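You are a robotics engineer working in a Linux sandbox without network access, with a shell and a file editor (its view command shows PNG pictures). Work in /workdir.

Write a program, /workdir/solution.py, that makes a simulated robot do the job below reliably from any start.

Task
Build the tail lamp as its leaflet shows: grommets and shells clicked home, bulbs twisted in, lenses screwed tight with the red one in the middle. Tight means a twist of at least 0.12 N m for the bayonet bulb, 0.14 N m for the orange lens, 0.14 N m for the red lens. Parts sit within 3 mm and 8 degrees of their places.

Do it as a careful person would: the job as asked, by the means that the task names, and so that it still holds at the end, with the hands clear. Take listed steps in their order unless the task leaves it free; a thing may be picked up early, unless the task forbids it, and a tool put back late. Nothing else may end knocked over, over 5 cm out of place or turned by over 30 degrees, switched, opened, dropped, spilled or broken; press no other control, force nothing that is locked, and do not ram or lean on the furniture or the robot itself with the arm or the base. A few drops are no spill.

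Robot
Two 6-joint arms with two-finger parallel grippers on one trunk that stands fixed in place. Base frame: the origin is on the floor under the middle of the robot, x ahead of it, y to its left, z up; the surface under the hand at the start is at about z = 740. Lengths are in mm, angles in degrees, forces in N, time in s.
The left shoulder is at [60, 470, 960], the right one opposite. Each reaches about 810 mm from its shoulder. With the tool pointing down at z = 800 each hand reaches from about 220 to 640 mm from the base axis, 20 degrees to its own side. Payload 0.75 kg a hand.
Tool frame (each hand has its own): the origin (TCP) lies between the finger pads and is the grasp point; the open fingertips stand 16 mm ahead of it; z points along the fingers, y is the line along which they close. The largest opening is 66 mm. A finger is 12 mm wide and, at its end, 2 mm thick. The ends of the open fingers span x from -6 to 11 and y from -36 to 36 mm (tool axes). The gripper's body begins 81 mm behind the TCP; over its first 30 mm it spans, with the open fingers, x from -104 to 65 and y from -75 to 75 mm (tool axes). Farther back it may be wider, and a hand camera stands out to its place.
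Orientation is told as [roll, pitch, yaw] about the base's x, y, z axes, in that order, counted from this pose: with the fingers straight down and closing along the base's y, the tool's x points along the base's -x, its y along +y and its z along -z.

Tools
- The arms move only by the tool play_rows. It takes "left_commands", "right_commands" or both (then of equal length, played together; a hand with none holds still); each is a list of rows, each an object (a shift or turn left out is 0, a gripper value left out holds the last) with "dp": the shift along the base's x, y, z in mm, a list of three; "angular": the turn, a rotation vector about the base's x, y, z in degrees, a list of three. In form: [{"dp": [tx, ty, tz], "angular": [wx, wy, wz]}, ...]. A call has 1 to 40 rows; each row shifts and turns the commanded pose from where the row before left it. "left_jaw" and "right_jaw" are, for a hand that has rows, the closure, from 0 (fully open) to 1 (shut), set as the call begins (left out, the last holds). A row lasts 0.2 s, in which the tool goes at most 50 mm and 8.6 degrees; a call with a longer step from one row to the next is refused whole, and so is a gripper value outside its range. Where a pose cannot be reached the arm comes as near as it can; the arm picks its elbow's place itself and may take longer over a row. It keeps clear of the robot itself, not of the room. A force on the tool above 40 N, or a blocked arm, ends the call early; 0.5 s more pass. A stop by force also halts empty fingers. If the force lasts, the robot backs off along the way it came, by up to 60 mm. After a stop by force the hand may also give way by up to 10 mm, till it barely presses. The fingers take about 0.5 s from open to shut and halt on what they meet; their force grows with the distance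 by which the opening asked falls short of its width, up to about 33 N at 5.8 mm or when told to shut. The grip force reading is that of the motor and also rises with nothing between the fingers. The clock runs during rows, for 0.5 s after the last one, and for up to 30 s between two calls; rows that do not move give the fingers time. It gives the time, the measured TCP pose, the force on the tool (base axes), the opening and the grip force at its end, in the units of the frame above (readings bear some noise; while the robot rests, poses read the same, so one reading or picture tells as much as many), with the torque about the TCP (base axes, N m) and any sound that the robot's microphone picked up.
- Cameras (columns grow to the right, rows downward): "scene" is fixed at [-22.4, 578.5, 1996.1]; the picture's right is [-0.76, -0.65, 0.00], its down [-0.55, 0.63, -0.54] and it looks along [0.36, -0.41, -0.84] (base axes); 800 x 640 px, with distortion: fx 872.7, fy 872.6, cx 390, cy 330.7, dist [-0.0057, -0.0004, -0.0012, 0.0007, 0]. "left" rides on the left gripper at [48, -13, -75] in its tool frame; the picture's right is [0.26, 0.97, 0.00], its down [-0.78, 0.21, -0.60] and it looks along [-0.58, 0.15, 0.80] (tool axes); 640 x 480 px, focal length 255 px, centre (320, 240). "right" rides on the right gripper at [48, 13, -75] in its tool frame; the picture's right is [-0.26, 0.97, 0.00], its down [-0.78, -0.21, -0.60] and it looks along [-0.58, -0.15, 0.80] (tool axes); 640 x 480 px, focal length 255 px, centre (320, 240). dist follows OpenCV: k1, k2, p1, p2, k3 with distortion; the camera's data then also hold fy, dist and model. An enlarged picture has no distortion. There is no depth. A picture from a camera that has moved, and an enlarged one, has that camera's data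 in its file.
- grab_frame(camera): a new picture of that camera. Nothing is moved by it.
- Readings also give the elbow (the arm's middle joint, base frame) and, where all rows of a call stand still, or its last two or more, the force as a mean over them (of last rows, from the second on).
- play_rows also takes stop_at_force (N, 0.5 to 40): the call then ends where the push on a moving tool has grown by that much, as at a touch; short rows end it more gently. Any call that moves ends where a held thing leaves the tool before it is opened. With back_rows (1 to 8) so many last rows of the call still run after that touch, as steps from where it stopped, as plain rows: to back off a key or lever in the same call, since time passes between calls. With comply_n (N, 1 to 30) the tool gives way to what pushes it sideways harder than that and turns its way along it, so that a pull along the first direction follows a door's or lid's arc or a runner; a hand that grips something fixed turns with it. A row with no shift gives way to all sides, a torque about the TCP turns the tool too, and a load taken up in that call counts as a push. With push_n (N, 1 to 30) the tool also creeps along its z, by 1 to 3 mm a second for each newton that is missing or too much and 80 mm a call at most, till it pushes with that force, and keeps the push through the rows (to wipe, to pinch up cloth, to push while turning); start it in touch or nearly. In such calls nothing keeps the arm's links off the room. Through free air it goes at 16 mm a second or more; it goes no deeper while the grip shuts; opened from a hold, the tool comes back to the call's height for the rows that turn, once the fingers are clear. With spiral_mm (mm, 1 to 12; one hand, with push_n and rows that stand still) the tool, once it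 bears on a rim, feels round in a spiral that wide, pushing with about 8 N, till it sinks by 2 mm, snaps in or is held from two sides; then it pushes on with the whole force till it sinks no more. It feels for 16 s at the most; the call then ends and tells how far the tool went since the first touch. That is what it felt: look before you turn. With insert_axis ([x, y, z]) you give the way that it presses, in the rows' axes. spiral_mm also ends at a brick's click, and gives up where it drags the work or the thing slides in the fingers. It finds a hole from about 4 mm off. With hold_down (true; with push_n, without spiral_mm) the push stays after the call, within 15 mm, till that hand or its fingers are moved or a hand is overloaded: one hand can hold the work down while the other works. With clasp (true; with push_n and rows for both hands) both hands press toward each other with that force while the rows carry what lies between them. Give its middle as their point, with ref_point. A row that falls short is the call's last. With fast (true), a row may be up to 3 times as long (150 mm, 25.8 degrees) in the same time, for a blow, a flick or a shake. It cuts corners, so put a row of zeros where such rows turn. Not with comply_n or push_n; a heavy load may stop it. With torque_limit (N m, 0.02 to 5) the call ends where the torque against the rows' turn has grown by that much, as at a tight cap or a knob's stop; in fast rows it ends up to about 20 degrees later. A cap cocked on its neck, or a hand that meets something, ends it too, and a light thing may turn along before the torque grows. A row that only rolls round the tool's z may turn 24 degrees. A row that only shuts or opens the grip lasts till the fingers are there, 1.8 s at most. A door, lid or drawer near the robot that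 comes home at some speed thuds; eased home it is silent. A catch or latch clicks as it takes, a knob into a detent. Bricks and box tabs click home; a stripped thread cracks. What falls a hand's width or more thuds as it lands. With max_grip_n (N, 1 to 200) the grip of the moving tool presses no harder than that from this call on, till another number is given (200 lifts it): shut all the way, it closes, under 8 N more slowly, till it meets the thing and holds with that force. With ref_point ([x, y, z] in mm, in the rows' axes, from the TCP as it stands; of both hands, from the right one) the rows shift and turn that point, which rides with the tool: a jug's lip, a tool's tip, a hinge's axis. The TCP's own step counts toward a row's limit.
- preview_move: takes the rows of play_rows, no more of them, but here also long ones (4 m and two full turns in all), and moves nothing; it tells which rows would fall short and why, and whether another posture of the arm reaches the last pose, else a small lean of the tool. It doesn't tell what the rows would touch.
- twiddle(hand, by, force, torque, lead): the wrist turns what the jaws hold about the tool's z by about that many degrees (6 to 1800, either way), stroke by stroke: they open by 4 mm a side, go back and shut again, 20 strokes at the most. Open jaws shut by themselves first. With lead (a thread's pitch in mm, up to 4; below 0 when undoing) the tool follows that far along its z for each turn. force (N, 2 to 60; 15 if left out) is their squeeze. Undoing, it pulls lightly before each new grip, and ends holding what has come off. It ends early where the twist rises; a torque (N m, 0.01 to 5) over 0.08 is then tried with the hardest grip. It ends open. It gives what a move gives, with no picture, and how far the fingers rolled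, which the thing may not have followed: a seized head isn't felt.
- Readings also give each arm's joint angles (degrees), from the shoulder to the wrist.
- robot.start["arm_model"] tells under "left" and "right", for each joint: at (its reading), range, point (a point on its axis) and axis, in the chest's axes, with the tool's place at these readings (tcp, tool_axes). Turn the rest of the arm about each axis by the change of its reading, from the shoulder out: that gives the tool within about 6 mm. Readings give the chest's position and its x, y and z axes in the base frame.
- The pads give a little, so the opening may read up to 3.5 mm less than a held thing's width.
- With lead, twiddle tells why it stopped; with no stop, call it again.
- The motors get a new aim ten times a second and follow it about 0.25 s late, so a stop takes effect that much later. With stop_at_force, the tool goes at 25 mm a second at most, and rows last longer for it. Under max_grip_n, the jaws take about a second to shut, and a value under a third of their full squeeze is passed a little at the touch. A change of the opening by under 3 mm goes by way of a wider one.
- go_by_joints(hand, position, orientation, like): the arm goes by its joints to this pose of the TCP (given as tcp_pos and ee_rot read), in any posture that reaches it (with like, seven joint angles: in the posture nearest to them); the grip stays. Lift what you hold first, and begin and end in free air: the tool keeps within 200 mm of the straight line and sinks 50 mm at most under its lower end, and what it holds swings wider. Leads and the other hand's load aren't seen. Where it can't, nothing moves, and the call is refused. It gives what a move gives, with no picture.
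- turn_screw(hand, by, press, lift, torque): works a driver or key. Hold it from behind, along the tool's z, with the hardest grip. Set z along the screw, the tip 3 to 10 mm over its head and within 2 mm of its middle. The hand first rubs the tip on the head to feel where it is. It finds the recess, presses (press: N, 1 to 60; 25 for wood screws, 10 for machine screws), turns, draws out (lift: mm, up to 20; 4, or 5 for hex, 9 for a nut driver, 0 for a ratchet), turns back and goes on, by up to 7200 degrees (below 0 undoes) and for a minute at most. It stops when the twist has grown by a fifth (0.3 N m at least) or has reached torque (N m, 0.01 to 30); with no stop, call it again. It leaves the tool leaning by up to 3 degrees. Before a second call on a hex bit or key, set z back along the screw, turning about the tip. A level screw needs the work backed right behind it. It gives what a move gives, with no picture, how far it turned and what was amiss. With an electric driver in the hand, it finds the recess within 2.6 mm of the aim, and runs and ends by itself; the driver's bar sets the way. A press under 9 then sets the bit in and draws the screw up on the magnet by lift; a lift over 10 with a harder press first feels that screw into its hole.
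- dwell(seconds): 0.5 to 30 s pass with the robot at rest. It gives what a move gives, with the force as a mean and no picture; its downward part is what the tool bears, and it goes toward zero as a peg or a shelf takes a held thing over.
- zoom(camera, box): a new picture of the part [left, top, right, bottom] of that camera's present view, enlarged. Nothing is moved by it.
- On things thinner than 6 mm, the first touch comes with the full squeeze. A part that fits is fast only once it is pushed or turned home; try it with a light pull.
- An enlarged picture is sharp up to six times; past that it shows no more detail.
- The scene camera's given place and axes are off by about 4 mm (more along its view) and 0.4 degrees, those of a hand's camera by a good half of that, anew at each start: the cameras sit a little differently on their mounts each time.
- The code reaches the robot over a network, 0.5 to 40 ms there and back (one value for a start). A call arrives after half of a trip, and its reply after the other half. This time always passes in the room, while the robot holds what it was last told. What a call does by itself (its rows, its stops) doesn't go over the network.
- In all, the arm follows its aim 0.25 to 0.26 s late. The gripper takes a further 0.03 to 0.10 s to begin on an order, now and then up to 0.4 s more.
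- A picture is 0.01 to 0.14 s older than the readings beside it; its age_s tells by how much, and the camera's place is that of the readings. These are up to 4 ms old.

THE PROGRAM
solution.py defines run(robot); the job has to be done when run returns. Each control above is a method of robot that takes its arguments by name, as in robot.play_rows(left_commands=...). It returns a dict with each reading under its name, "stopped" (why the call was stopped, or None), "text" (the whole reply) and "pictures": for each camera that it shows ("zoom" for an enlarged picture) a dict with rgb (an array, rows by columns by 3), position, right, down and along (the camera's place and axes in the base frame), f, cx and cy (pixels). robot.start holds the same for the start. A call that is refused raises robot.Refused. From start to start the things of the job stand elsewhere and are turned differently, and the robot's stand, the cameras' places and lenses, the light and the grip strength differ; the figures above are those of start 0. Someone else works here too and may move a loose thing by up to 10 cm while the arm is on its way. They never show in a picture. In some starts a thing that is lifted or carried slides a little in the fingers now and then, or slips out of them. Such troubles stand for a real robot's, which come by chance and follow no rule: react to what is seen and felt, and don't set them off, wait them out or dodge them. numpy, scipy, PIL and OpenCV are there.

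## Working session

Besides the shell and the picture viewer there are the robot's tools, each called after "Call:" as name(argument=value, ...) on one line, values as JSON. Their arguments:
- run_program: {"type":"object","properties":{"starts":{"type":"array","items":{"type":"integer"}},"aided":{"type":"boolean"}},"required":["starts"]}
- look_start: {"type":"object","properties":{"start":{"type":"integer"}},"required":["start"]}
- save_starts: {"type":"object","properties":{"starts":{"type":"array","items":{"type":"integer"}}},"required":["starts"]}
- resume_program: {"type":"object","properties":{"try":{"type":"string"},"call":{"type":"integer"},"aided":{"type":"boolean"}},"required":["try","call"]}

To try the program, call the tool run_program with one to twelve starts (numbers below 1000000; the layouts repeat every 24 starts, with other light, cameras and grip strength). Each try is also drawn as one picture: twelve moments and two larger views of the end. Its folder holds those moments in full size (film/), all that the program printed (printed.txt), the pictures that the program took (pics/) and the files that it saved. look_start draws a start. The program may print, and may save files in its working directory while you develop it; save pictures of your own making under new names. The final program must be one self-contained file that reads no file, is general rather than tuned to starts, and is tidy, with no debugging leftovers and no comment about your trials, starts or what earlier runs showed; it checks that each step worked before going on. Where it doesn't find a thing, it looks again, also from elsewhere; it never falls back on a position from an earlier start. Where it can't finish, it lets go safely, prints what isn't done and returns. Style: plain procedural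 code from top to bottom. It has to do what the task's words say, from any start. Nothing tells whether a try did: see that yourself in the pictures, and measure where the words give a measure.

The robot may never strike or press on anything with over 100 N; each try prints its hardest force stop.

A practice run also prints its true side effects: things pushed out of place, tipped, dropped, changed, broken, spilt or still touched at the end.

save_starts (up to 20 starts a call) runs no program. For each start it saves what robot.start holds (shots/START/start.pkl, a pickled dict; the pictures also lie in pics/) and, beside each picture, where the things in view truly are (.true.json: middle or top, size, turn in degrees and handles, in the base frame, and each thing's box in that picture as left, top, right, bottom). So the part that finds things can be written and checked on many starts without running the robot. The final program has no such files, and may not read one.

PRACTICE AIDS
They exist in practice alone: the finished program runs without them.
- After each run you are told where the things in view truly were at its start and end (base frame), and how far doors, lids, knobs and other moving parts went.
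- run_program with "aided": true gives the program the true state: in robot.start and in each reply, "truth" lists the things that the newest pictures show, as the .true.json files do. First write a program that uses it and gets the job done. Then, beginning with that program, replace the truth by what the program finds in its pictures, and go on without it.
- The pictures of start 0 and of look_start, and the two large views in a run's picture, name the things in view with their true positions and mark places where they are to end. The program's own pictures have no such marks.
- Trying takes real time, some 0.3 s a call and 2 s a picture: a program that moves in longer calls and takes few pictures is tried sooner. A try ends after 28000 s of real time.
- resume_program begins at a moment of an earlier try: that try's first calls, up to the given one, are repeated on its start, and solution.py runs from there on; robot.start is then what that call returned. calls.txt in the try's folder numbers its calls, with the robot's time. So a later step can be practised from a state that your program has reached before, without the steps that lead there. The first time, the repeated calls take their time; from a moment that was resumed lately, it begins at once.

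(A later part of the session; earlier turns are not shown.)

```bash
cd /workdir && cat src/f_job.py
```

```text
# ---------------------------------------------------------------- handling parts

GRIP, LIGHT_GRIP, FULL_GRIP = 25, 9, 200


def level_over(w):
    """The height at which a thing clears all that stands about."""
    return max([815] + [part.place[2] + part.kind.height + 18 for part in w.loose + w.built])


def leave(w, hand, top):
    """Lifts the fingertips clear of something so high."""
    here = tip_place(w, hand)
    glide(w, hand, np.r_[here[:2], max(top + 22, here[2] + 5)], speed=10)


def let_go(w, hand, gap):
    slacken(w, hand, 3, **jaw(hand, gap))
    w.arm[hand].held = None


def holding(w, hand):
    arm = w.arm[hand]
    return arm.held is not None and arm.gap > arm.held.kind.width - 6


def still_holding(w, hand):
    if not holding(w, hand):
        raise Trouble("the %s slipped out of the fingers" % w.arm[hand].held.kind.name)


def hover(w, plan):
    """Brings the open hand over the part, drawn back so that its camera sees it."""
    hand, part, kind = plan.hand, plan.part, plan.part.kind
    rise = max(part.place[2] + kind.height + 22, 810) - part.place[2] - kind.grip
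    for tilt in np.arange(plan.tilt, plan.tilt - 31, -3):
        back = min(rise * np.tan(np.radians(tilt)), 45) * rz(plan.heading)[:, 0]
        point = part.place + (kind.grip + rise) * UP - back
        if joints_for(w, hand, point, plan.heading, tilt)[4] > 14:
            break
    carry(w, hand, point, plan.heading, tilt, level=level_over(w) + 15, **jaw(hand, OPENING))


def grasp(w, plan):
    """Takes the part of the plan; False if it, or what stands round it, is no longer where it was."""
    hand, part, kind = plan.hand, plan.part, plan.part.kind
    arm = w.arm[hand]
    hover(w, plan)
    place, merit = locate(w, hand, part, standing(part))
    P('locate', kind.name, hand, 'tilt', plan.tilt, arm.tilt, place, place - part.place, 'merit %.2f' % merit, truth_of(kind, place))
    if merit < 1.0:
        w.loose = without(w.loose, part)
        take_stock(w, look(w, hand), ALL_KINDS)
        return False
    stand = min(kind.stands, key=lambda z: abs(z - place[2]))
    part.place = np.r_[place[:2], stand]
    take_stock(w, look(w, hand), KINDS["left" if place[1] > 0 else "right"])
    place[2] = np.clip(place[2], stand - 1.5, stand + 1.5)
    if clearance(w, hand_shape(open_gap(kind)), place + kind.grip * UP, attitude(plan.heading, plan.tilt)) < -1:
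        return False
    glide(w, hand, place + (kind.grip + 9) * UP, lean=(plan.heading, plan.tilt), **jaw(hand, open_gap(kind)))
    reached = approach(w, hand, place + kind.grip * UP, within=0.7)
    P('at part', reached, tip_place(w, hand) - place - kind.grip * UP, arm.load)
    if reached or tip_place(w, hand)[2] < place[2] + kind.grip + 2.5:
        slacken(w, hand, 5, **jaw(hand, 0), max_grip_n=GRIP)
        P('shut', arm.gap, tip_place(w, hand) - place - kind.grip * UP, arm.load)
        if abs(arm.gap - kind.width) < 3:
            tcp, axes = true_pose(w.estimate, hand, arm.q)
            arm.held = SimpleNamespace(kind=kind, tip=(place - tcp) @ axes * [1, 0, 1], tilt=arm.tilt, roll=0.0)
            w.loose = without(w.loose, part)
            glide(w, hand, tip_place(w, hand, arm.held.tip) + 22 * UP, arm.held.tip, speed=6)
            return True
        let_go(w, hand, open_gap(kind))
    leave(w, hand, place[2] + kind.height)
    return False


def bring_over(w, hand, goal, rise):
    """Carries the held part upright to so high above goal."""
    held = w.arm[hand].held
    merit, heading, tilt = max((merit - abs(more), heading, held.tilt + more) for more in (0, 2, 4, 6, 9, -3, -6)
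                               for merit, heading in [best_heading(w, hand, held.kind, goal, held.tilt + more)])
    if merit == -np.inf:
        raise Trouble("the %s has turned in the fingers" % held.kind.name)
    carry(w, hand, *reaching(w, hand, goal + rise * UP, heading, tilt, held.tip), held.tip, level=level_over(w))
    still_holding(w, hand)


def line_up(w, hand, point):
    """Brings the held part's underside upright onto point, looking at it till it sits still."""
    arm = w.arm[hand]
    held = arm.held
    for _ in range(3):
        glide(w, hand, point + 6 * UP, held.tip, lean=(arm.heading, held.tilt))
        approach(w, hand, point, held.tip, within=0.5)
        still_holding(w, hand)
        shift = sight_held(w, hand) if held.kind.vague < 0.02 else 0
        if shift < 1.2:
            break
    if shift > 0.3:
        approach(w, hand, point, held.tip, within=0.5)


def sink(w, hand, point, tip, force):
    """Lowers tip to point, or till it bears with this force; tells whether it got there."""
    for _ in range(20):
        error = point - tip_place(w, hand, tip)
        P('  sink', -error, w.arm[hand].load, w.arm[hand].gap)
        if error[2] > -0.6 or w.arm[hand].load > force:
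            break
        aside = np.linalg.norm(error[:2])
        down = np.clip(error[2], -2.5 if aside < 1 else -1.2, -1.2)
        nudge(w, hand, np.r_[error[:2] * np.clip(1 - 0.3 / (aside + 1e-6), 0, 0.75), down], tip)
    return error[2] > -1.8


def set_down(w, hand, spot):
    """Stands the held part on the table."""
    held = w.arm[hand].held
    bring_over(w, hand, spot, 30)
    sight_held(w, hand)
    line_up(w, hand, spot + 5 * UP)
    sink(w, hand, spot - 1.5 * UP, held.tip, 6)
    let_go(w, hand, open_gap(held.kind))
    w.loose.append(thing(held.kind, spot))
    leave(w, hand, TABLE + held.kind.height)


def fetch(w, kind, goal):
    """Takes up a part of this kind in such a way that it can be put at goal; gives the hand."""
    for _ in range(7):
        if not any(part.kind is kind for part in w.loose):
            for hand in sorted(HANDS, key=lambda hand: hand != w.working):
                if missing(w, kind) > 0:
                    survey(w, hand, [kind], tip_place(w, w.working))
        if not any(part.kind is kind for part in w.loose):
            raise Trouble("no %s was found" % kind.name)
        plan = plan_fetch(w, kind, goal)
        if plan is None:
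            raise Trouble("no %s can be reached" % kind.name)
        call_on(w, plan.hand)
        if grasp(w, plan):
            if plan.goal is goal:
                return plan.hand
            set_down(w, plan.hand, plan.goal)
    raise Trouble("no %s could be picked up" % kind.name)


def insert(w, hand, y):
    """Lowers the held part into its guide, as far as it has to be led, feeling for the way in.

    A bulb is held lightly, so that it gives way instead of prising its shell off."""
    arm = w.arm[hand]
    held, kind = arm.held, arm.held.kind
    force, stride = (4, 0.8) if kind in (REFLECTOR, BULB) else (6, 1.2)
    clear = kind.entry + (45 if kind in LENSES else 22)
    bring_over(w, hand, on_plate(w, 0, y, kind.seat), clear - kind.seat)
    if kind is BULB:
        slacken(w, hand, 3, max_grip_n=LIGHT_GRIP)
    for attempt in range(3):
        found = sight_plate(w, look(w, hand, WIDE), (5, 4, 3, 2))
        P('plate %.2f' % found, 'tilt', arm.tilt, 'q', arm.q)
        sight_held(w, hand)
        line_up(w, hand, on_plate(w, 0, y, kind.entry + 3))
        for step in np.array([(0, 0), (1, 0), (0, 1), (-1, 0), (0, -1), (2, 0), (-2, 0)]) * stride * (1 + attempt / 2):
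            point = on_plate(w, 0, y, kind.free) + rz(arm.heading)[:, :2] @ step
            if step.any():
                P('  feel', step)
                nudge(w, hand, (point - tip_place(w, hand, held.tip)) * [1, 1, 0], held.tip)
            entered = sink(w, hand, point, held.tip, force + attempt)
            still_holding(w, hand)
            if entered and kind is BULB:
                sight_held(w, hand)
                entered = sink(w, hand, point, held.tip, force + attempt)
            if entered:
                return
        glide(w, hand, on_plate(w, 0, y, clear), held.tip)
    raise Trouble("the %s does not go in" % kind.name)


def push_till_click(w, hand, tip, snaps):
    while w.snaps == snaps and w.arm[hand].load < 18 and tip_place(w, hand)[2] > PLATE_TOP + 8:
        push(w, hand, 2.5, tip)
        P('  push', tip_place(w, hand, tip) - on_plate(w, 0, 0, 0), w.arm[hand].load)


def check_seated(w, hand, kind, y, clicked=False):
    """Counts a part as built if a close look shows it in its place."""
    part = thing(kind, on_plate(w, 0, y, kind.seat))
    place, merit = locate(w, hand, part, lambda eye: part_model(kind, eye, kind.sunk))
    P('seated?', kind.name, place - part.place, 'merit %.2f' % merit, truth_of(kind, place))
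    if merit - apart(place, part.place) / 10 > 0.86 and abs(place[2] - part.place[2]) < 5:
        part.y, part.clicked = y, clicked
        w.built.append(part)


def built(w, kind, y):
    return next((part for part in w.built if part.kind is kind and part.y == y), None)


def put_in(w, kind, y):
    """Puts one part in its place on the plate, unless a part that is unaccounted for is already there."""
    if not built(w, kind, y) and missing(w, kind) > 0:
        check_seated(w, come_above(w, on_plate(w, 0, y, kind.seat + kind.height)), kind, y)
    if built(w, kind, y):
        return
    hand = fetch(w, kind, on_plate(w, 0, y, kind.seat))
    snaps = w.snaps
    insert(w, hand, y)
    if kind is SHELL:
        push_till_click(w, hand, w.arm[hand].held.tip, snaps)
    if w.popped and kind in LENSES:
        raise Trouble("a shell came loose under the lens")
    let_go(w, hand, open_gap(kind))
    leave(w, hand, PLATE_TOP + kind.seat + kind.height)
    check_seated(w, hand, kind, y, w.snaps > snaps)
    if not built(w, kind, y):
        raise Trouble("the %s is not in its place" % kind.name)


# ---------------------------------------------------------------- pressing and twisting

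def plan_stroke(w, point, spans):
    """The hand, the first heading, the span and the tilt for turning a part at point."""
    ways = [(span - 6 * tilt, hand, bearing(hand, point) + span / 2, span, tilt)
            for span in spans for hand in HANDS for tilt in range(35)]
    for _, hand, first, span, tilt in sorted(ways, reverse=True):
        if all(within_reach(joints_for(w, hand, point + 4 * UP, first - turn, tilt)) for turn in (0, span / 2, span)):
            return hand, first, span, tilt
    raise Trouble("a socket is out of reach")


def come_over(w, hand, point, heading, tilt):
    """Brings the open hand to a point over the plate and takes the plate's bearings anew."""
    call_on(w, hand)
    carry(w, hand, point, heading, tilt, level=level_over(w) + 10, **jaw(hand, OPENING))
    found = sight_plate(w, look(w, hand, WIDE), (5, 4, 3, 2))
    P('over', hand, tilt, 'plate %.2f' % found)


def come_above(w, top):
    """Brings the hand that can stand most upright there above a part's top; gives the hand."""
    hand, heading, _, tilt = plan_stroke(w, top + 4 * UP, [0])
    come_over(w, hand, top + 40 * UP, heading, tilt)
    return hand


def press(w, part):
    """Presses on a part's top with the fingertips; tells whether it clicked."""
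    kind, hand, snaps = part.kind, w.working, w.snaps
    if apart(tip_place(w, hand), part.place) > 15 or w.arm[hand].tilt > 33:
        hand = come_above(w, part.place + kind.height * UP)
    top = on_plate(w, 0, part.y, kind.seat + kind.height)
    glide(w, hand, top + 10 * UP, END, **jaw(hand, {GROMMET.name: 0, SHELL.name: 16.5, REFLECTOR.name: 39.5}[kind.name]))
    approach(w, hand, top + 3 * UP, END)
    sink(w, hand, top - 0.5 * UP, END, 4)
    push_till_click(w, hand, END, snaps)
    leave(w, hand, top[2] + 21 * (kind is REFLECTOR))
    return w.snaps > snaps


def click_home(w, kind, y):
    part = built(w, kind, y)
    part.clicked = part.clicked or press(w, part)
    if not part.clicked:
        raise Trouble("the %s did not click" % kind.name)


def mend(w, y):
    """Presses home again what was heard to come loose, beginning nearest to y."""
    for place in sorted(SOCKETS + HOLES, key=lambda place: abs(place - y)) * 2:
        part = built(w, REFLECTOR, place) or built(w, SHELL, place) or built(w, GROMMET, place)
        if w.popped and part and not any(built(w, kind, place) for kind in LENSES):
            press(w, part)
    if w.popped:
        raise Trouble("a part has come loose")


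def tighten(w, kind, y):
    """Turns a part clockwise, stroke by stroke and bearing down lightly, till it resists enough."""
    spans, strokes, stride, pitch, torque = ((110, 100), 3, 10, 0, 0.2) if kind is BULB else ((150, 120, 100, 80), 12, 15, 2, 0.235)
    height, gap = kind.seat + kind.grip + (kind is BULB), min(2 * kind.radius + 9, OPENING)
    hand, first, span, tilt = plan_stroke(w, on_plate(w, 0, y, height), spans)
    arm = w.arm[hand]
    come_over(w, hand, on_plate(w, 0, y, kind.seat + kind.height + 22), first, tilt)
    point = on_plate(w, 0, y, height)
    twists = [0, 0]
    for stroke in range(strokes):
        glide(w, hand, point + (3 if stroke else 8) * UP, lean=(first, tilt), **jaw(hand, gap))
        approach(w, hand, point, within=0.5)
        slacken(w, hand, 5, **jaw(hand, 0), max_grip_n=GRIP)
        P(' shut', tip_place(w, hand) - point, arm.gap, arm.load, REC.last[hand + '_grasp_force'])
        if abs(arm.gap - kind.width) > 3:
            raise Trouble("the %s is not in its socket" % kind.name)
        tcp, axes = true_pose(w.estimate, hand, arm.q)
        tip = (point - tcp) @ axes * [1, 0, 1]
        axis, turn = tip_place(w, hand, tip), 0
        while turn < span and np.mean(twists[-2:]) < torque:
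            turn = min(turn + (stride if twists[-1] < 0.13 else 6), span)
            squeeze = dict(jaw(hand, 0), max_grip_n=FULL_GRIP) if kind is BULB and twists[-1] > 0.1 else {}
            glide(w, hand, axis - pitch * turn / 360 * UP, tip, lean=(first - turn, tilt), lead=yielding(w, hand, 4.5),
                  **squeeze)
            twists.append(arm.twist)
            P('  turn', turn, tip_place(w, hand, tip) - axis, arm.load, REC.last[hand + '_grasp_force'], arm.twist)
        let_go(w, hand, gap)
        if np.mean(twists[-2:]) >= torque:
            leave(w, hand, point[2] - kind.grip + kind.height)
            return
    raise Trouble("the %s does not get tight" % kind.name)


# ---------------------------------------------------------------- the job

def free_hand(w):
    """Gets the working hand clear and empty after a mishap."""
    hand = w.working
    arm, place = w.arm[hand], tip_place(w, hand)
    if not holding(w, hand):
        let_go(w, hand, min(arm.gap + 10, OPENING))
    glide(w, hand, np.r_[place[:2], max(place[2], level_over(w) + 15 + 45 * holding(w, hand))], speed=10)
    take_aim(w, hand)
    if holding(w, hand):
        kind, tilt = arm.held.kind, arm.held.tilt
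        spots = free_spots(w, kind) or [np.array([300.0, 0.0, TABLE])]
        set_down(w, hand, max(spots, key=lambda spot: best_heading(w, hand, kind, spot, tilt)[0]))


def recover(w):
    """Frees the working hand and looks for what it has lost."""
    place = tip_place(w, w.working)
    free_hand(w)
    lost = [kind for kind in ALL_KINDS if missing(w, kind) > 0]
    if lost:
        study(w, w.working, lost, place)
        survey(w, w.working, lost, place)


def persist(w, step, kind, y):
    """Does a step, and tries it afresh after a mishap."""
    for attempt in range(4):
        try:
            if attempt:
                recover(w)
                mend(w, y)
            step(w, kind, y)
            return mend(w, y)
        except Trouble as trouble:
            P('TROUBLE', trouble)
            if attempt == 3:
                raise


def prepare(w):
    """Calibrates both arms on the plate and finds the parts."""
    for hand in HANDS:
        take_aim(w, hand)
    for hand in HANDS[::-1]:
        call_on(w, hand)
        calibrate(w, hand)
    P(w.estimate)
    for hand, centre in (("left", (440, 290)), ("right", (500, -240))):
        survey(w, hand, KINDS[hand], np.array(centre))
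    P([(t.kind.name, t.place[:2].round().tolist(), round(float(t.merit), 2)) for t in w.loose])


def withdraw(w):
    """Puts down what is still held and takes the hand away."""
    for move in (free_hand, free_hand, lambda w: park(w, w.working)):
        try:
            if w.arm[w.working].held or move is not free_hand:
                move(w)
        except (Trouble, w.robot.Refused) as trouble:
            print("While withdrawing:", trouble)


def leaflet():
    """The steps in the leaflet's order: what to do, with which kind of part, and where on the plate."""
    lenses = list(zip((ORANGE_LENS, RED_LENS, ORANGE_LENS), SOCKETS))
    return ([(step, GROMMET, y) for y in HOLES[::-1] for step in (put_in, click_home)]
            + [(put_in, kind, y) for kind in (SPRING, DISC) for y in SOCKETS[::-1]]
            + [(step, SHELL, y) for y in SOCKETS[::-1] for step in (put_in, click_home)]
            + [(put_in, kind, y) for kind in (REFLECTOR, BULB) for y in SOCKETS]
            + [(tighten, BULB, y) for y in SOCKETS]
            + [(put_in, kind, y) for kind, y in lenses]
            + [(tighten, kind, y) for kind, y in lenses[::-1]])


def run(robot):
    w, to_do = new_world(robot), leaflet()
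    w, to_do = resumed(robot, w, to_do)  # DEV
    try:
        if not RESUME:  # DEV
            prepare(w)  # DEDENT
        while to_do:
            snapshot(w, *to_do[0])  # DEV
            persist(w, *to_do[0])
            to_do.pop(0)
        print("The tail lamp is built.")
        P('ALL DONE')
    except (Trouble, robot.Refused) as trouble:
        print("Stopped:", trouble)
        for step, kind, y in to_do:
            side = "left" if y > 0 else "right" if y < 0 else "middle"
            print("Not done: %s the %s %s" % (step.__name__.replace("_", " "), side, kind.name))
    withdraw(w)
```

```bash
cd /workdir && cat src/c_parts.py src/d_plan.py src/e_find.py
```

```text
# ---------------------------------------------------------------- the parts
# Heights count from a part's underside, and those on the plate from the plate's top.
#   width: the opening read when it is held; grip: where it is pinched; stands: where its underside may lie loose
#   entry: where it first meets what guides it; free: where it may be let go; seat: where it ends
#   bodies: convex outlines as (radius, height) corners; rings: edges on top; tubes: what hides other edges
#   sunk: how much of it is hidden at its seat; vague: by what share its outline may seem too wide or narrow
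#   colour: bounds of its brightness, log(red / green) and log(green / blue), all against the table's grey

GROMMET = SimpleNamespace(
    name="grommet", radius=11, height=16, width=20.6, grip=10.5, stands=(750, TABLE), entry=0, free=-2.5, seat=-4,
    bodies=[[(11, 4.3), (11, 14), (8.8, 16)]], rings=[(3, 16, 1)], tubes=[],
    sunk=4.5, vague=0.04, count=2, colour=[(0, 0.6), (-0.15, 0.15), (-0.2, 0.2)])
SPRING = SimpleNamespace(
    name="spring", radius=8.7, height=14, width=15.7, grip=8, stands=(748, TABLE), entry=12, free=7.5, seat=3.8,
    bodies=[[(8.55, 0.8), (8.55, 13.2)]], rings=[(7, 13.25, 0)], tubes=[],
    sunk=0, vague=0.04, count=3, colour=[(0.2, 1.2), (-0.1, 0.25), (-0.1, 0.45)])
DISC = SimpleNamespace(
    name="rivet disc", radius=13, height=6, width=24.4, grip=2.5, stands=(756, 748, TABLE), entry=26, free=21, seat=17.8,
    bodies=[[(12.4, 0), (12.9, 0.6), (12.9, 5.2), (12.1, 6)]], rings=[(2.5, 6, 0)], tubes=[],
    sunk=0, vague=0.005, count=3, colour=[(0.1, 1.1), (0.08, 0.6), (-0.1, 0.45)])
SHELL = SimpleNamespace(
    name="shell", radius=15.5, height=39, width=30, grip=21, stands=(748, TABLE), entry=24, free=2, seat=0,
    bodies=[[(15.55, 0), (15.55, 25.8), (14.3, 26.9)], [(10.05, 27), (10.05, 38), (9.5, 38.8)]],
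    rings=[(15.55, 25.8, 0), (8.65, 38.8, 0)], tubes=[(-1, 9.6, 27, 38), (-1, 15.1, 0, 25.5)],
    sunk=3, vague=0.005, count=3, colour=[(0.2, 1.4), (-0.12, 0.2), (-0.12, 0.3)])
REFLECTOR = SimpleNamespace(
    name="reflector", radius=21.5, height=14, width=41.3, grip=10, stands=(TABLE,), entry=39, free=35, seat=27,
    bodies=[[(21.55, 0), (21.55, 13.75)]], rings=[(21.55, 13.75, -1), (20.3, 13.75, 1), (10.65, 1.5, 0)],
    tubes=[(20.5, 21.3, 0, 13.5)], sunk=0, vague=0.005, count=3, colour=[(0.35, 1.6), (-0.1, 0.1), (-0.15, 0.15)])
BULB = SimpleNamespace(
    name="bulb", radius=9.5, height=37, width=17.2, grip=26, stands=(744, TABLE), entry=39, free=32, seat=25,
    bodies=[[(7.5, 0), (7.5, 17.1)], [(7.5, 17.1), (9.5, 22.8), (9.45, 28.8), (6.4, 34.4), (2, 36.9)]], rings=[],
    tubes=[(-1, 7.2, 0, 16.8)], sunk=15, vague=0.015, count=3, colour=[(0.65, 1.5), (-0.08, 0.16), (-0.1, 0.35)])
ORANGE_LENS = SimpleNamespace(
    name="orange lens", radius=28.5, height=68, width=55.6, grip=44, stands=(TABLE,), entry=8.5, free=5.5, seat=4,
    bodies=[[(28, 0), (28, 53), (26.3, 58.4), (22.6, 63.4), (17.2, 66.3), (9, 67.8)]], rings=[], tubes=[],
    sunk=4, vague=0.005, count=2, colour=[(0.3, 1.1), (0.35, 1.0), (0.6, 4)])
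RED_LENS = SimpleNamespace(**{**vars(ORANGE_LENS), "name": "red lens", "count": 1,
                              "colour": [(0.15, 0.9), (0.9, 4), (-0.8, 0.4)]})
LENSES = (ORANGE_LENS, RED_LENS)
KINDS = {"left": (SHELL, DISC, SPRING), "right": (ORANGE_LENS, RED_LENS, REFLECTOR, GROMMET, BULB)}
ALL_KINDS = (ORANGE_LENS, RED_LENS, REFLECTOR, SHELL, DISC, GROMMET, BULB, SPRING)


def thing(kind, place):
    return SimpleNamespace(kind=kind, place=np.array(place, float), merit=2.0)


def tube_round(part, margin):
    return (*part.place[:2], -1, part.kind.radius + margin, part.place[2], part.place[2] + part.kind.height + margin)


def without(parts, part):
    return [other for other in parts if other is not part]


def outline(profile, eye, count=56):
    """Samples along the silhouette of a convex turned body with these (radius, height) corners."""
    angle = np.arange(48) * np.pi / 24
    points = np.vstack([np.c_[r * np.cos(angle), r * np.sin(angle), z + 0 * angle] for r, z in profile])
    along = points.mean(0) - eye
    axes = np.linalg.svd(along[None])[2]
    flat = (points - eye) @ axes[1:].T / ((points - eye) @ along)[:, None] * (along @ along)
    order = cv2.convexHull(flat.astype(np.float32), returnPoints=False)[:, 0]
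    order = np.r_[order, order[0]]
    length = np.r_[0, np.cumsum(np.linalg.norm(np.diff(flat[order], axis=0), axis=1) + 1e-9)]
    at = (np.arange(count) + 0.5) / count * length[-1]
    place = np.array([np.interp(at, length, column) for column in points[order].T]).T
    direction = np.diff(points[order], axis=0)[np.searchsorted(length, at) - 1]
    direction /= np.linalg.norm(direction, axis=1)[:, None] + 1e-9
    normal = np.cross(direction, place - eye)
    normal *= (np.sign((normal * (place - points.mean(0))).sum(1)) / (np.linalg.norm(normal, axis=1) + 1e-9))[:, None]
    return np.c_[place, direction, normal, np.zeros(count)]


def part_model(kind, eye, sunk=0):
    """The edges of an upright part, in a frame at the middle of its underside, less those in a hole so deep."""
    samples = [outline(body, eye) for body in kind.bodies]
    samples += [circle([0, 0, z], r, sign, int(16 + 1.5 * r)) for r, z, sign in kind.rings]
    samples = np.vstack(samples)
    return samples[~hidden(samples[:, :3], eye, [(0, 0, *tube) for tube in kind.tubes]) & (samples[:, 2] > sunk - 0.01)]


# ---------------------------------------------------------------- planning

def hand_shape(gap):
    """Points on the fingers and the gripper's body, in tool axes from the pinch."""
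    share = np.linspace(0, 1, 10)[:, None, None]
    finger = np.vstack([(share * np.array(hull)[first] + (1 - share) * np.array(hull)[second]).reshape(-1, 3)
                        for hull in FINGER_HULLS for first, second in [np.triu_indices(len(hull), 1)]])
    finger = np.unique(finger.round(), axis=0) + [0, gap / 2, 0]
    body = np.mgrid[-104:66:13, -75:76:15, -81:-112:-30].reshape(3, -1).T
    camera = np.mgrid[36:61:12, -26:27:13, -70:-69].reshape(3, -1).T
    return np.vstack([finger, finger * [1, -1, 1], body, camera]) - PAD


def over_plate(w, points, margin):
    plate = w.estimate[PLATE]
    return (abs((points - plate[:3]) @ rz(plate[3]))[..., :2] < [35 + margin, 155 + margin]).all(-1)


def clearance(w, shape, point, axes):
    """The least room between the hand, pinching at point, and what stands round it."""
    points = point + shape @ axes.T
    least = (points[:, 2] - np.where(over_plate(w, points, 20), PLATE_TOP + 8, TABLE + 15))[shape[:, 2] < -60].min()
    if not over_plate(w, point, 0):
        beside = over_plate(w, points, 0) & (points[:, 2] < PLATE_TOP + 3)
        least = -5 if beside.any() else least
    for other in w.loose + w.built:
        if 8 < apart(other.place, point) < 190:
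            aside = np.linalg.norm(points[:, :2] - other.place[:2], axis=1) - other.kind.radius
            least = min(least, np.maximum(aside, points[:, 2] - other.place[2] - other.kind.height).min())
    return least


def open_gap(kind):
    return min(2 * kind.radius + 12, OPENING)


def best_heading(w, hand, kind, place, tilt):
    """The merit and the heading of the best way to hold a part at this place with this tilt."""
    point, shape = place + kind.grip * UP, hand_shape(open_gap(kind))
    best = -np.inf, 0.0
    for swing in sorted(range(-90, 91, 10), key=abs):
        heading = bearing(hand, point) + swing
        poses = [joints_for(w, hand, point + rise * UP, heading, tilt + more) for rise, more in ((0, 0), (0, -1), (45, -2))]
        ease = min(poses[0][4], 32) / 4 - 8 - max(poses[1][1] - 66, 0) - abs(swing) / 25
        if all(within_reach(q) for q in poses) and 9 + ease > best[0]:
            room = clearance(w, shape, point, attitude(heading, tilt))
            if room > 1.5:
                best = max(best, (min(2 * room - 8, 4 + room / 3, 9) + ease, heading))
    return best


def plan_move(w, hands, parts, goal):
    """The best way for one of the hands to take one of the parts to goal, or None."""
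    best = None
    for tilt in range(2, 66, 3):
        for hand in hands:
            cost = tilt / 5 + 0.5 * (hand != w.working)
            least = best.merit + cost if best else -np.inf
            at_goal = best_heading(w, hand, parts[0].kind, goal, tilt)[0] if least < 9 else -np.inf
            for part in parts if at_goal > least else []:
                merit, heading = best_heading(w, hand, part.kind, part.place, tilt)
                if min(merit, at_goal) > least:
                    least = min(merit, at_goal)
                    best = SimpleNamespace(merit=least - cost, hand=hand, part=part, heading=heading, tilt=tilt, goal=goal)
    return best


def free_spots(w, kind):
    """Bare spots of the table that both hands can reach."""
    spots = [np.array([x, y, TABLE]) for x in (370, 320) for y in (30, 80, -20, -70)]
    spots += [np.array([x, y, TABLE]) for x, y in ((520, -220), (570, -190), (530, -300), (590, -260), (590, -340))]
    return [spot for spot in spots if all(apart(spot, other.place) > kind.radius + other.kind.radius + 32 for other in w.loose)
            and all(apart(spot, place) > kind.radius + 50 for place in w.holders)]


def plan_fetch(w, kind, goal):
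    """The next move that brings a part of this kind to goal: straight there, by way of a free spot,
    or by first setting aside what stands in the way."""
    parts = [part for part in w.loose if part.kind is kind]
    best = plan_move(w, HANDS, parts, goal)
    if best:
        return best
    for spot in free_spots(w, kind):
        relay = plan_move(w, HANDS, [thing(kind, spot)], goal) and plan_move(w, HANDS, parts, spot)
        if relay:
            return relay
    for other in w.loose:
        cleared = SimpleNamespace(**{**vars(w), "loose": without(w.loose, other)})
        if other.kind is not kind and min(apart(other.place, part.place) for part in parts) < 160 \
                and any(plan_move(cleared, HANDS, parts, place) for place in [goal] + free_spots(w, kind)[:1]):
            for spot in free_spots(w, other.kind):
                aside = apart(spot, other.place) > 100 and plan_move(w, HANDS, [other], spot)
                if aside:
                    return aside
    return None


# ---------------------------------------------------------------- finding parts

WIDE = [100, 0, 540, 330]


def close_look(w, hand, point, radius):
    """An enlarged picture of a ball round point."""
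    arm = w.arm[hand]
    place = seen_from(camera_pose(w, w.estimate, SimpleNamespace(hand=hand, q=arm.q)), point, np.eye(3))[0]
    half = np.array([4 / 3, 1]) * np.clip(radius * arm.f * np.linalg.norm(place) / place[2] ** 2, 42, 239)
    middle = np.clip(pixels(arm, place), half, [640, 480] - half)
    return look(w, hand, [int(v) for v in np.r_[middle - half, middle + half]])


def edge_field(view, blur):
    """The direction of the edges as a doubled angle, so that light on dark counts like dark on light."""
    image = cv2.GaussianBlur(np.sqrt(view.image + 4), (0, 0), blur)
    gx, gy = cv2.Sobel(image, -1, 1, 0) / 8, cv2.Sobel(image, -1, 0, 1) / 8
    field = np.dstack([(gx * gx - gy * gy).sum(2), 2 * (gx * gy).sum(2)])
    field /= (gx * gx + gy * gy).sum(2, keepdims=True) + 0.026 / blur ** 2
    return cv2.GaussianBlur(field * ~view.mask[..., None], (0, 0), blur)


def match(view, field, samples, pose, shifts):
    """How well the edges follow the model at each of these shifts, given in the camera's axes."""
    normal = projected(view, samples, pose)[1]
    doubled = np.c_[normal[:, 0] ** 2 - normal[:, 1] ** 2, 2 * normal.prod(1)]
    at = pixels(view, shifts[:, None] + (samples[:, :3] @ pose[1].T + pose[0]))
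    return (cv2.remap(field, at.astype(np.float32), None, cv2.INTER_LINEAR) * doubled).sum(2).mean(1)


def standing(part):
    """The model of a part at its place; a bulb stands in a hole of its strip."""
    sunk = 10 if part.kind is BULB and abs(part.place[2] - BULB.stands[0]) < 1 else 0
    return lambda eye: part_model(part.kind, eye, sunk)


def colour_fits(view, camera, part):
    kind, sample = part.kind, view.image[::6, ::6][~view.mask[::6, ::6]]
    grey = sample[(sample.min(1) > 0.62 * sample.max(1)) & (sample.max(1) > 55)]
    top = np.vstack([circle(part.place + UP * kind.height * (0.75 if kind.height > 30 else 0.9), kind.radius * share, 0, 16)
                     for share in (0.45, 0.75)])
    at = pixels(view, (top[None, :, :3] - camera[0]) @ camera[1]).astype(np.float32)
    colour = np.median(cv2.remap(view.image, at, None, cv2.INTER_LINEAR, borderMode=cv2.BORDER_REPLICATE)[0], axis=0)
    colour = (colour + 1) / (np.median(grey, axis=0) if len(grey) > 50 else 130)
    return all(low < value < high for value, (low, high) in zip([colour.mean(), *-np.diff(np.log(colour))], kind.colour))


def candidates(view, camera, field, kind):
    """The places on the table where the edges best follow this kind of part, the best first."""
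    grid = np.mgrid[-15.2:16:1.6, -15.2:16:1.6, 0:1].reshape(3, -1).T
    out = []
    for x, y in np.mgrid[200:860:32, -560:561:32].reshape(2, -1).T:
        part = thing(kind, [x, y, kind.stands[0]])
        pose = seen_from(camera, part.place, np.eye(3))
        near = np.linalg.norm(pose[0]) < min(380, 1.7 * (camera[0][2] - TABLE))
        if near and pose[0][2] > 40 and (abs(pixels(view, pose[0]) - [320, 240]) < [350, 270]).all():
            score = match(view, field, standing(part)(camera[0] - part.place), pose, grid @ camera[1])
            out.append((score.max(), thing(kind, part.place + grid[score.argmax()])))
    return [(score, part) for score, part in sorted(out, key=lambda pair: -pair[0]) if score > 0.36]


def detect(w, view, kinds):
    """The upright loose parts of these kinds that the picture shows."""
    camera, field = camera_pose(w, w.estimate, view), edge_field(view, 0.8)
    parts = []
    for kind in kinds:
        for score, part in candidates(view, camera, field, kind):
            middle = part.place + UP * kind.height / 2
            if (over_plate(w, part.place, kind.radius / 2) or not colour_fits(view, camera, part)
                    or hidden(middle[None], camera[0], [tube_round(other, 1) for other in parts + w.built])[0]
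                    or any(apart(part.place, other.place) < kind.radius + other.kind.radius - 3 for other in parts)):
                continue
            part.place[:2], _, found = fit(view, standing(part), lambda x: seen_from(camera, np.r_[x, part.place[2]], np.eye(3)),
                                           part.place[:2], np.eye(2) * 4, (3, 2, 2))
            part.merit = score + found
            if part.merit > 1.2 and found > 0.55:
                parts.append(part)
    return parts


def take_stock(w, view, kinds):
    """Brings the list of loose parts up to date with a picture."""
    seen = detect(w, view, kinds)
    for part in sorted(seen, key=lambda part: -part.merit):
        kind = part.kind
        if any(other.kind is kind and apart(part.place, other.place) < 9 for other in w.loose):
            continue
        unseen = [other for other in w.loose if other.kind is kind
                  and all(apart(other.place, shown.place) > 9 for shown in seen)]
        if missing(w, kind) > 0:
            w.loose.append(part)
        elif unseen and part.merit > 1.3:
            nearest = min(unseen, key=lambda other: apart(part.place, other.place))
            if apart(part.place, nearest.place) < 125 or part.merit > nearest.merit:
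                w.loose = without(w.loose, nearest) + [part]
        if kind.stands[0] > TABLE:
            w.holders.append(part.place)


def missing(w, kind):
    return kind.count - sum(part.kind is kind for part in w.loose + w.built)


def survey(w, hand, kinds, centre):
    """Looks over this hand's side of the table, outward from centre, till all parts of these kinds are known."""
    call_on(w, hand)
    spots = [np.array([x, -SIDE[hand] * y]) for x in (290.0, 410.0, 540.0, 680.0) for y in (0, 120, 245, 370, 490)]
    for spot in sorted(spots, key=lambda spot: apart(spot, centre)):
        heading = bearing(hand, spot)
        for tilt in range(0, 45, 5):
            point = np.r_[spot, TABLE + 190] - rz(heading)[:, 0] * 190 * np.tan(np.radians(tilt + 12))
            if within_reach(joints_for(w, hand, point, heading, tilt)):
                carry(w, hand, point, heading, tilt, **jaw(hand, OPENING))
                take_stock(w, look(w, hand, WIDE), [kind for kind in ALL_KINDS if kind in KINDS[hand] or kind in kinds])
                break
        if all(missing(w, kind) <= 0 for kind in kinds):
            return


def settle(view, model, pose_of, spread, trials, shifts, cost):
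    """Searches the trial parameters, with shifts of the first three, for the best match and fits from there."""
    still = np.zeros(len(spread))
    scale = view.f / pose_of(still)[0][2]
    field = edge_field(view, max(0.8, 0.3 * scale))
    axes = jacobian(lambda x: pose_of(x)[0], still)[:, :3]
    starts = []
    for trial in trials:
        pose = pose_of(trial)
        score = match(view, field, model(-pose[1].T @ pose[0]), pose, shifts @ axes.T)
        tried = trial + np.c_[shifts, np.zeros((len(shifts), len(spread) - 3))]
        score -= np.linalg.norm(tried * cost, axis=1)
        starts.append((score.max(), tried[score.argmax()]))
    best = -np.inf, still
    for _, start in sorted(starts, key=lambda pair: -pair[0])[:3]:
        x, _, found = fit(view, model, pose_of, start, np.diag(spread) ** 2,
                          [max(2, round(reach * scale)) for reach in (1.2, 0.9, 0.6, 0.5)])
        pose = pose_of(x)
        merit = found + match(view, field, model(-pose[1].T @ pose[0]), pose, np.zeros((1, 3)))[0] - np.linalg.norm(x * cost)
        best = max(best, (merit, x), key=lambda pair: pair[0])
    return best


def grid(xs, ys, zs):
    return np.stack(np.meshgrid(xs, ys, zs), -1).reshape(-1, 3).astype(float)


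def locate(w, hand, part, model):
    """Where a close look shows the part to be, and how well it is seen."""
    kind = part.kind
    view = close_look(w, hand, part.place + UP * kind.height / 2, np.hypot(kind.radius, kind.height / 2) + 10)
    camera, steps = camera_pose(w, w.estimate, view), np.arange(-8.4, 8.5, 0.7)
    merit, shift = settle(view, model, lambda x: seen_from(camera, part.place + x, np.eye(3)), [3, 3, 2], [np.zeros(3)],
                          grid(steps, steps, [0]), 0.004)
    return part.place + shift, merit


def in_tool(held, change=np.zeros(5)):
    """The held part's pose in tool axes, once it has slid (ahead, aside, up) and leant (ahead, aside) by change."""
    axes = turned([held.roll + change[4], 0, 0]) @ attitude(0, held.tilt + change[3]).T
    before = turned([held.roll, 0, 0]) @ attitude(0, held.tilt).T
    return held.tip + before @ (change[:3] + held.kind.grip * UP) - axes[:, 2] * held.kind.grip, axes


def sight_held(w, hand):
    """Measures how the held part sits in the fingers; gives how far its underside has shifted."""
    held = w.arm[hand].held
    kind, mount = held.kind, mount_pose(w, w.estimate, hand)
    view = close_look(w, hand, tip_place(w, hand, held.tip + in_tool(held)[1][:, 2] * (kind.height / 2 - 3)),
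                      np.hypot(kind.radius, kind.height / 2) + 10)

    def pose_of(x):
        place, axes = seen_from(mount, *in_tool(held, x))
        return place, axes * (1 + x[5])

    def model(eye):
        return part_model(kind, eye)

    rolls = (-4, -2, 0, 2, 4) if kind.height > 3 * kind.radius else (-2, 0, 2) if kind.height > 60 else (0,)
    lean = 2.0 if kind.vague < 0.02 else 0.05
    merit, x = settle(view, model, pose_of, [0.8, 0.4, 0.6, lean, lean, kind.vague],
                      [np.array([0, 0, 0, 0, roll, 0]) for roll in rolls],
                      grid(np.arange(-2, 2.1, 0.5), [-0.4, 0, 0.4], [-1, 0, 1]), [0.01, 0.02, 0.02, 0.004, 0.004, 1])
    far_merit, far = settle(view, model, pose_of, [0.8, 0.4, 2, 2 * lean, lean, kind.vague],
                            [np.array([0, 0, 0, more, roll, 0]) for more in range(-24, 25, 4) for roll in rolls],
                            grid(np.arange(-5, 5.1, 0.7), [0], np.arange(-12, 5, 0.7)), [0.015, 0.02, 0.004, 0.004, 0.004, 1])
    P('held', kind.name, 'near', x[:5], '%.3f %.2f' % (x[5], merit), 'far', far[:5], '%.3f %.2f' % (far[5], far_merit))
    if far_merit > merit + 0.15:
        merit, x = far_merit, far
    if merit < 0.8:
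        return 0.0
    before, held.tip = held.tip, in_tool(held, x)[0]
    held.tilt, held.roll = held.tilt + x[3], held.roll + x[4]
    return np.linalg.norm(held.tip - before)
```

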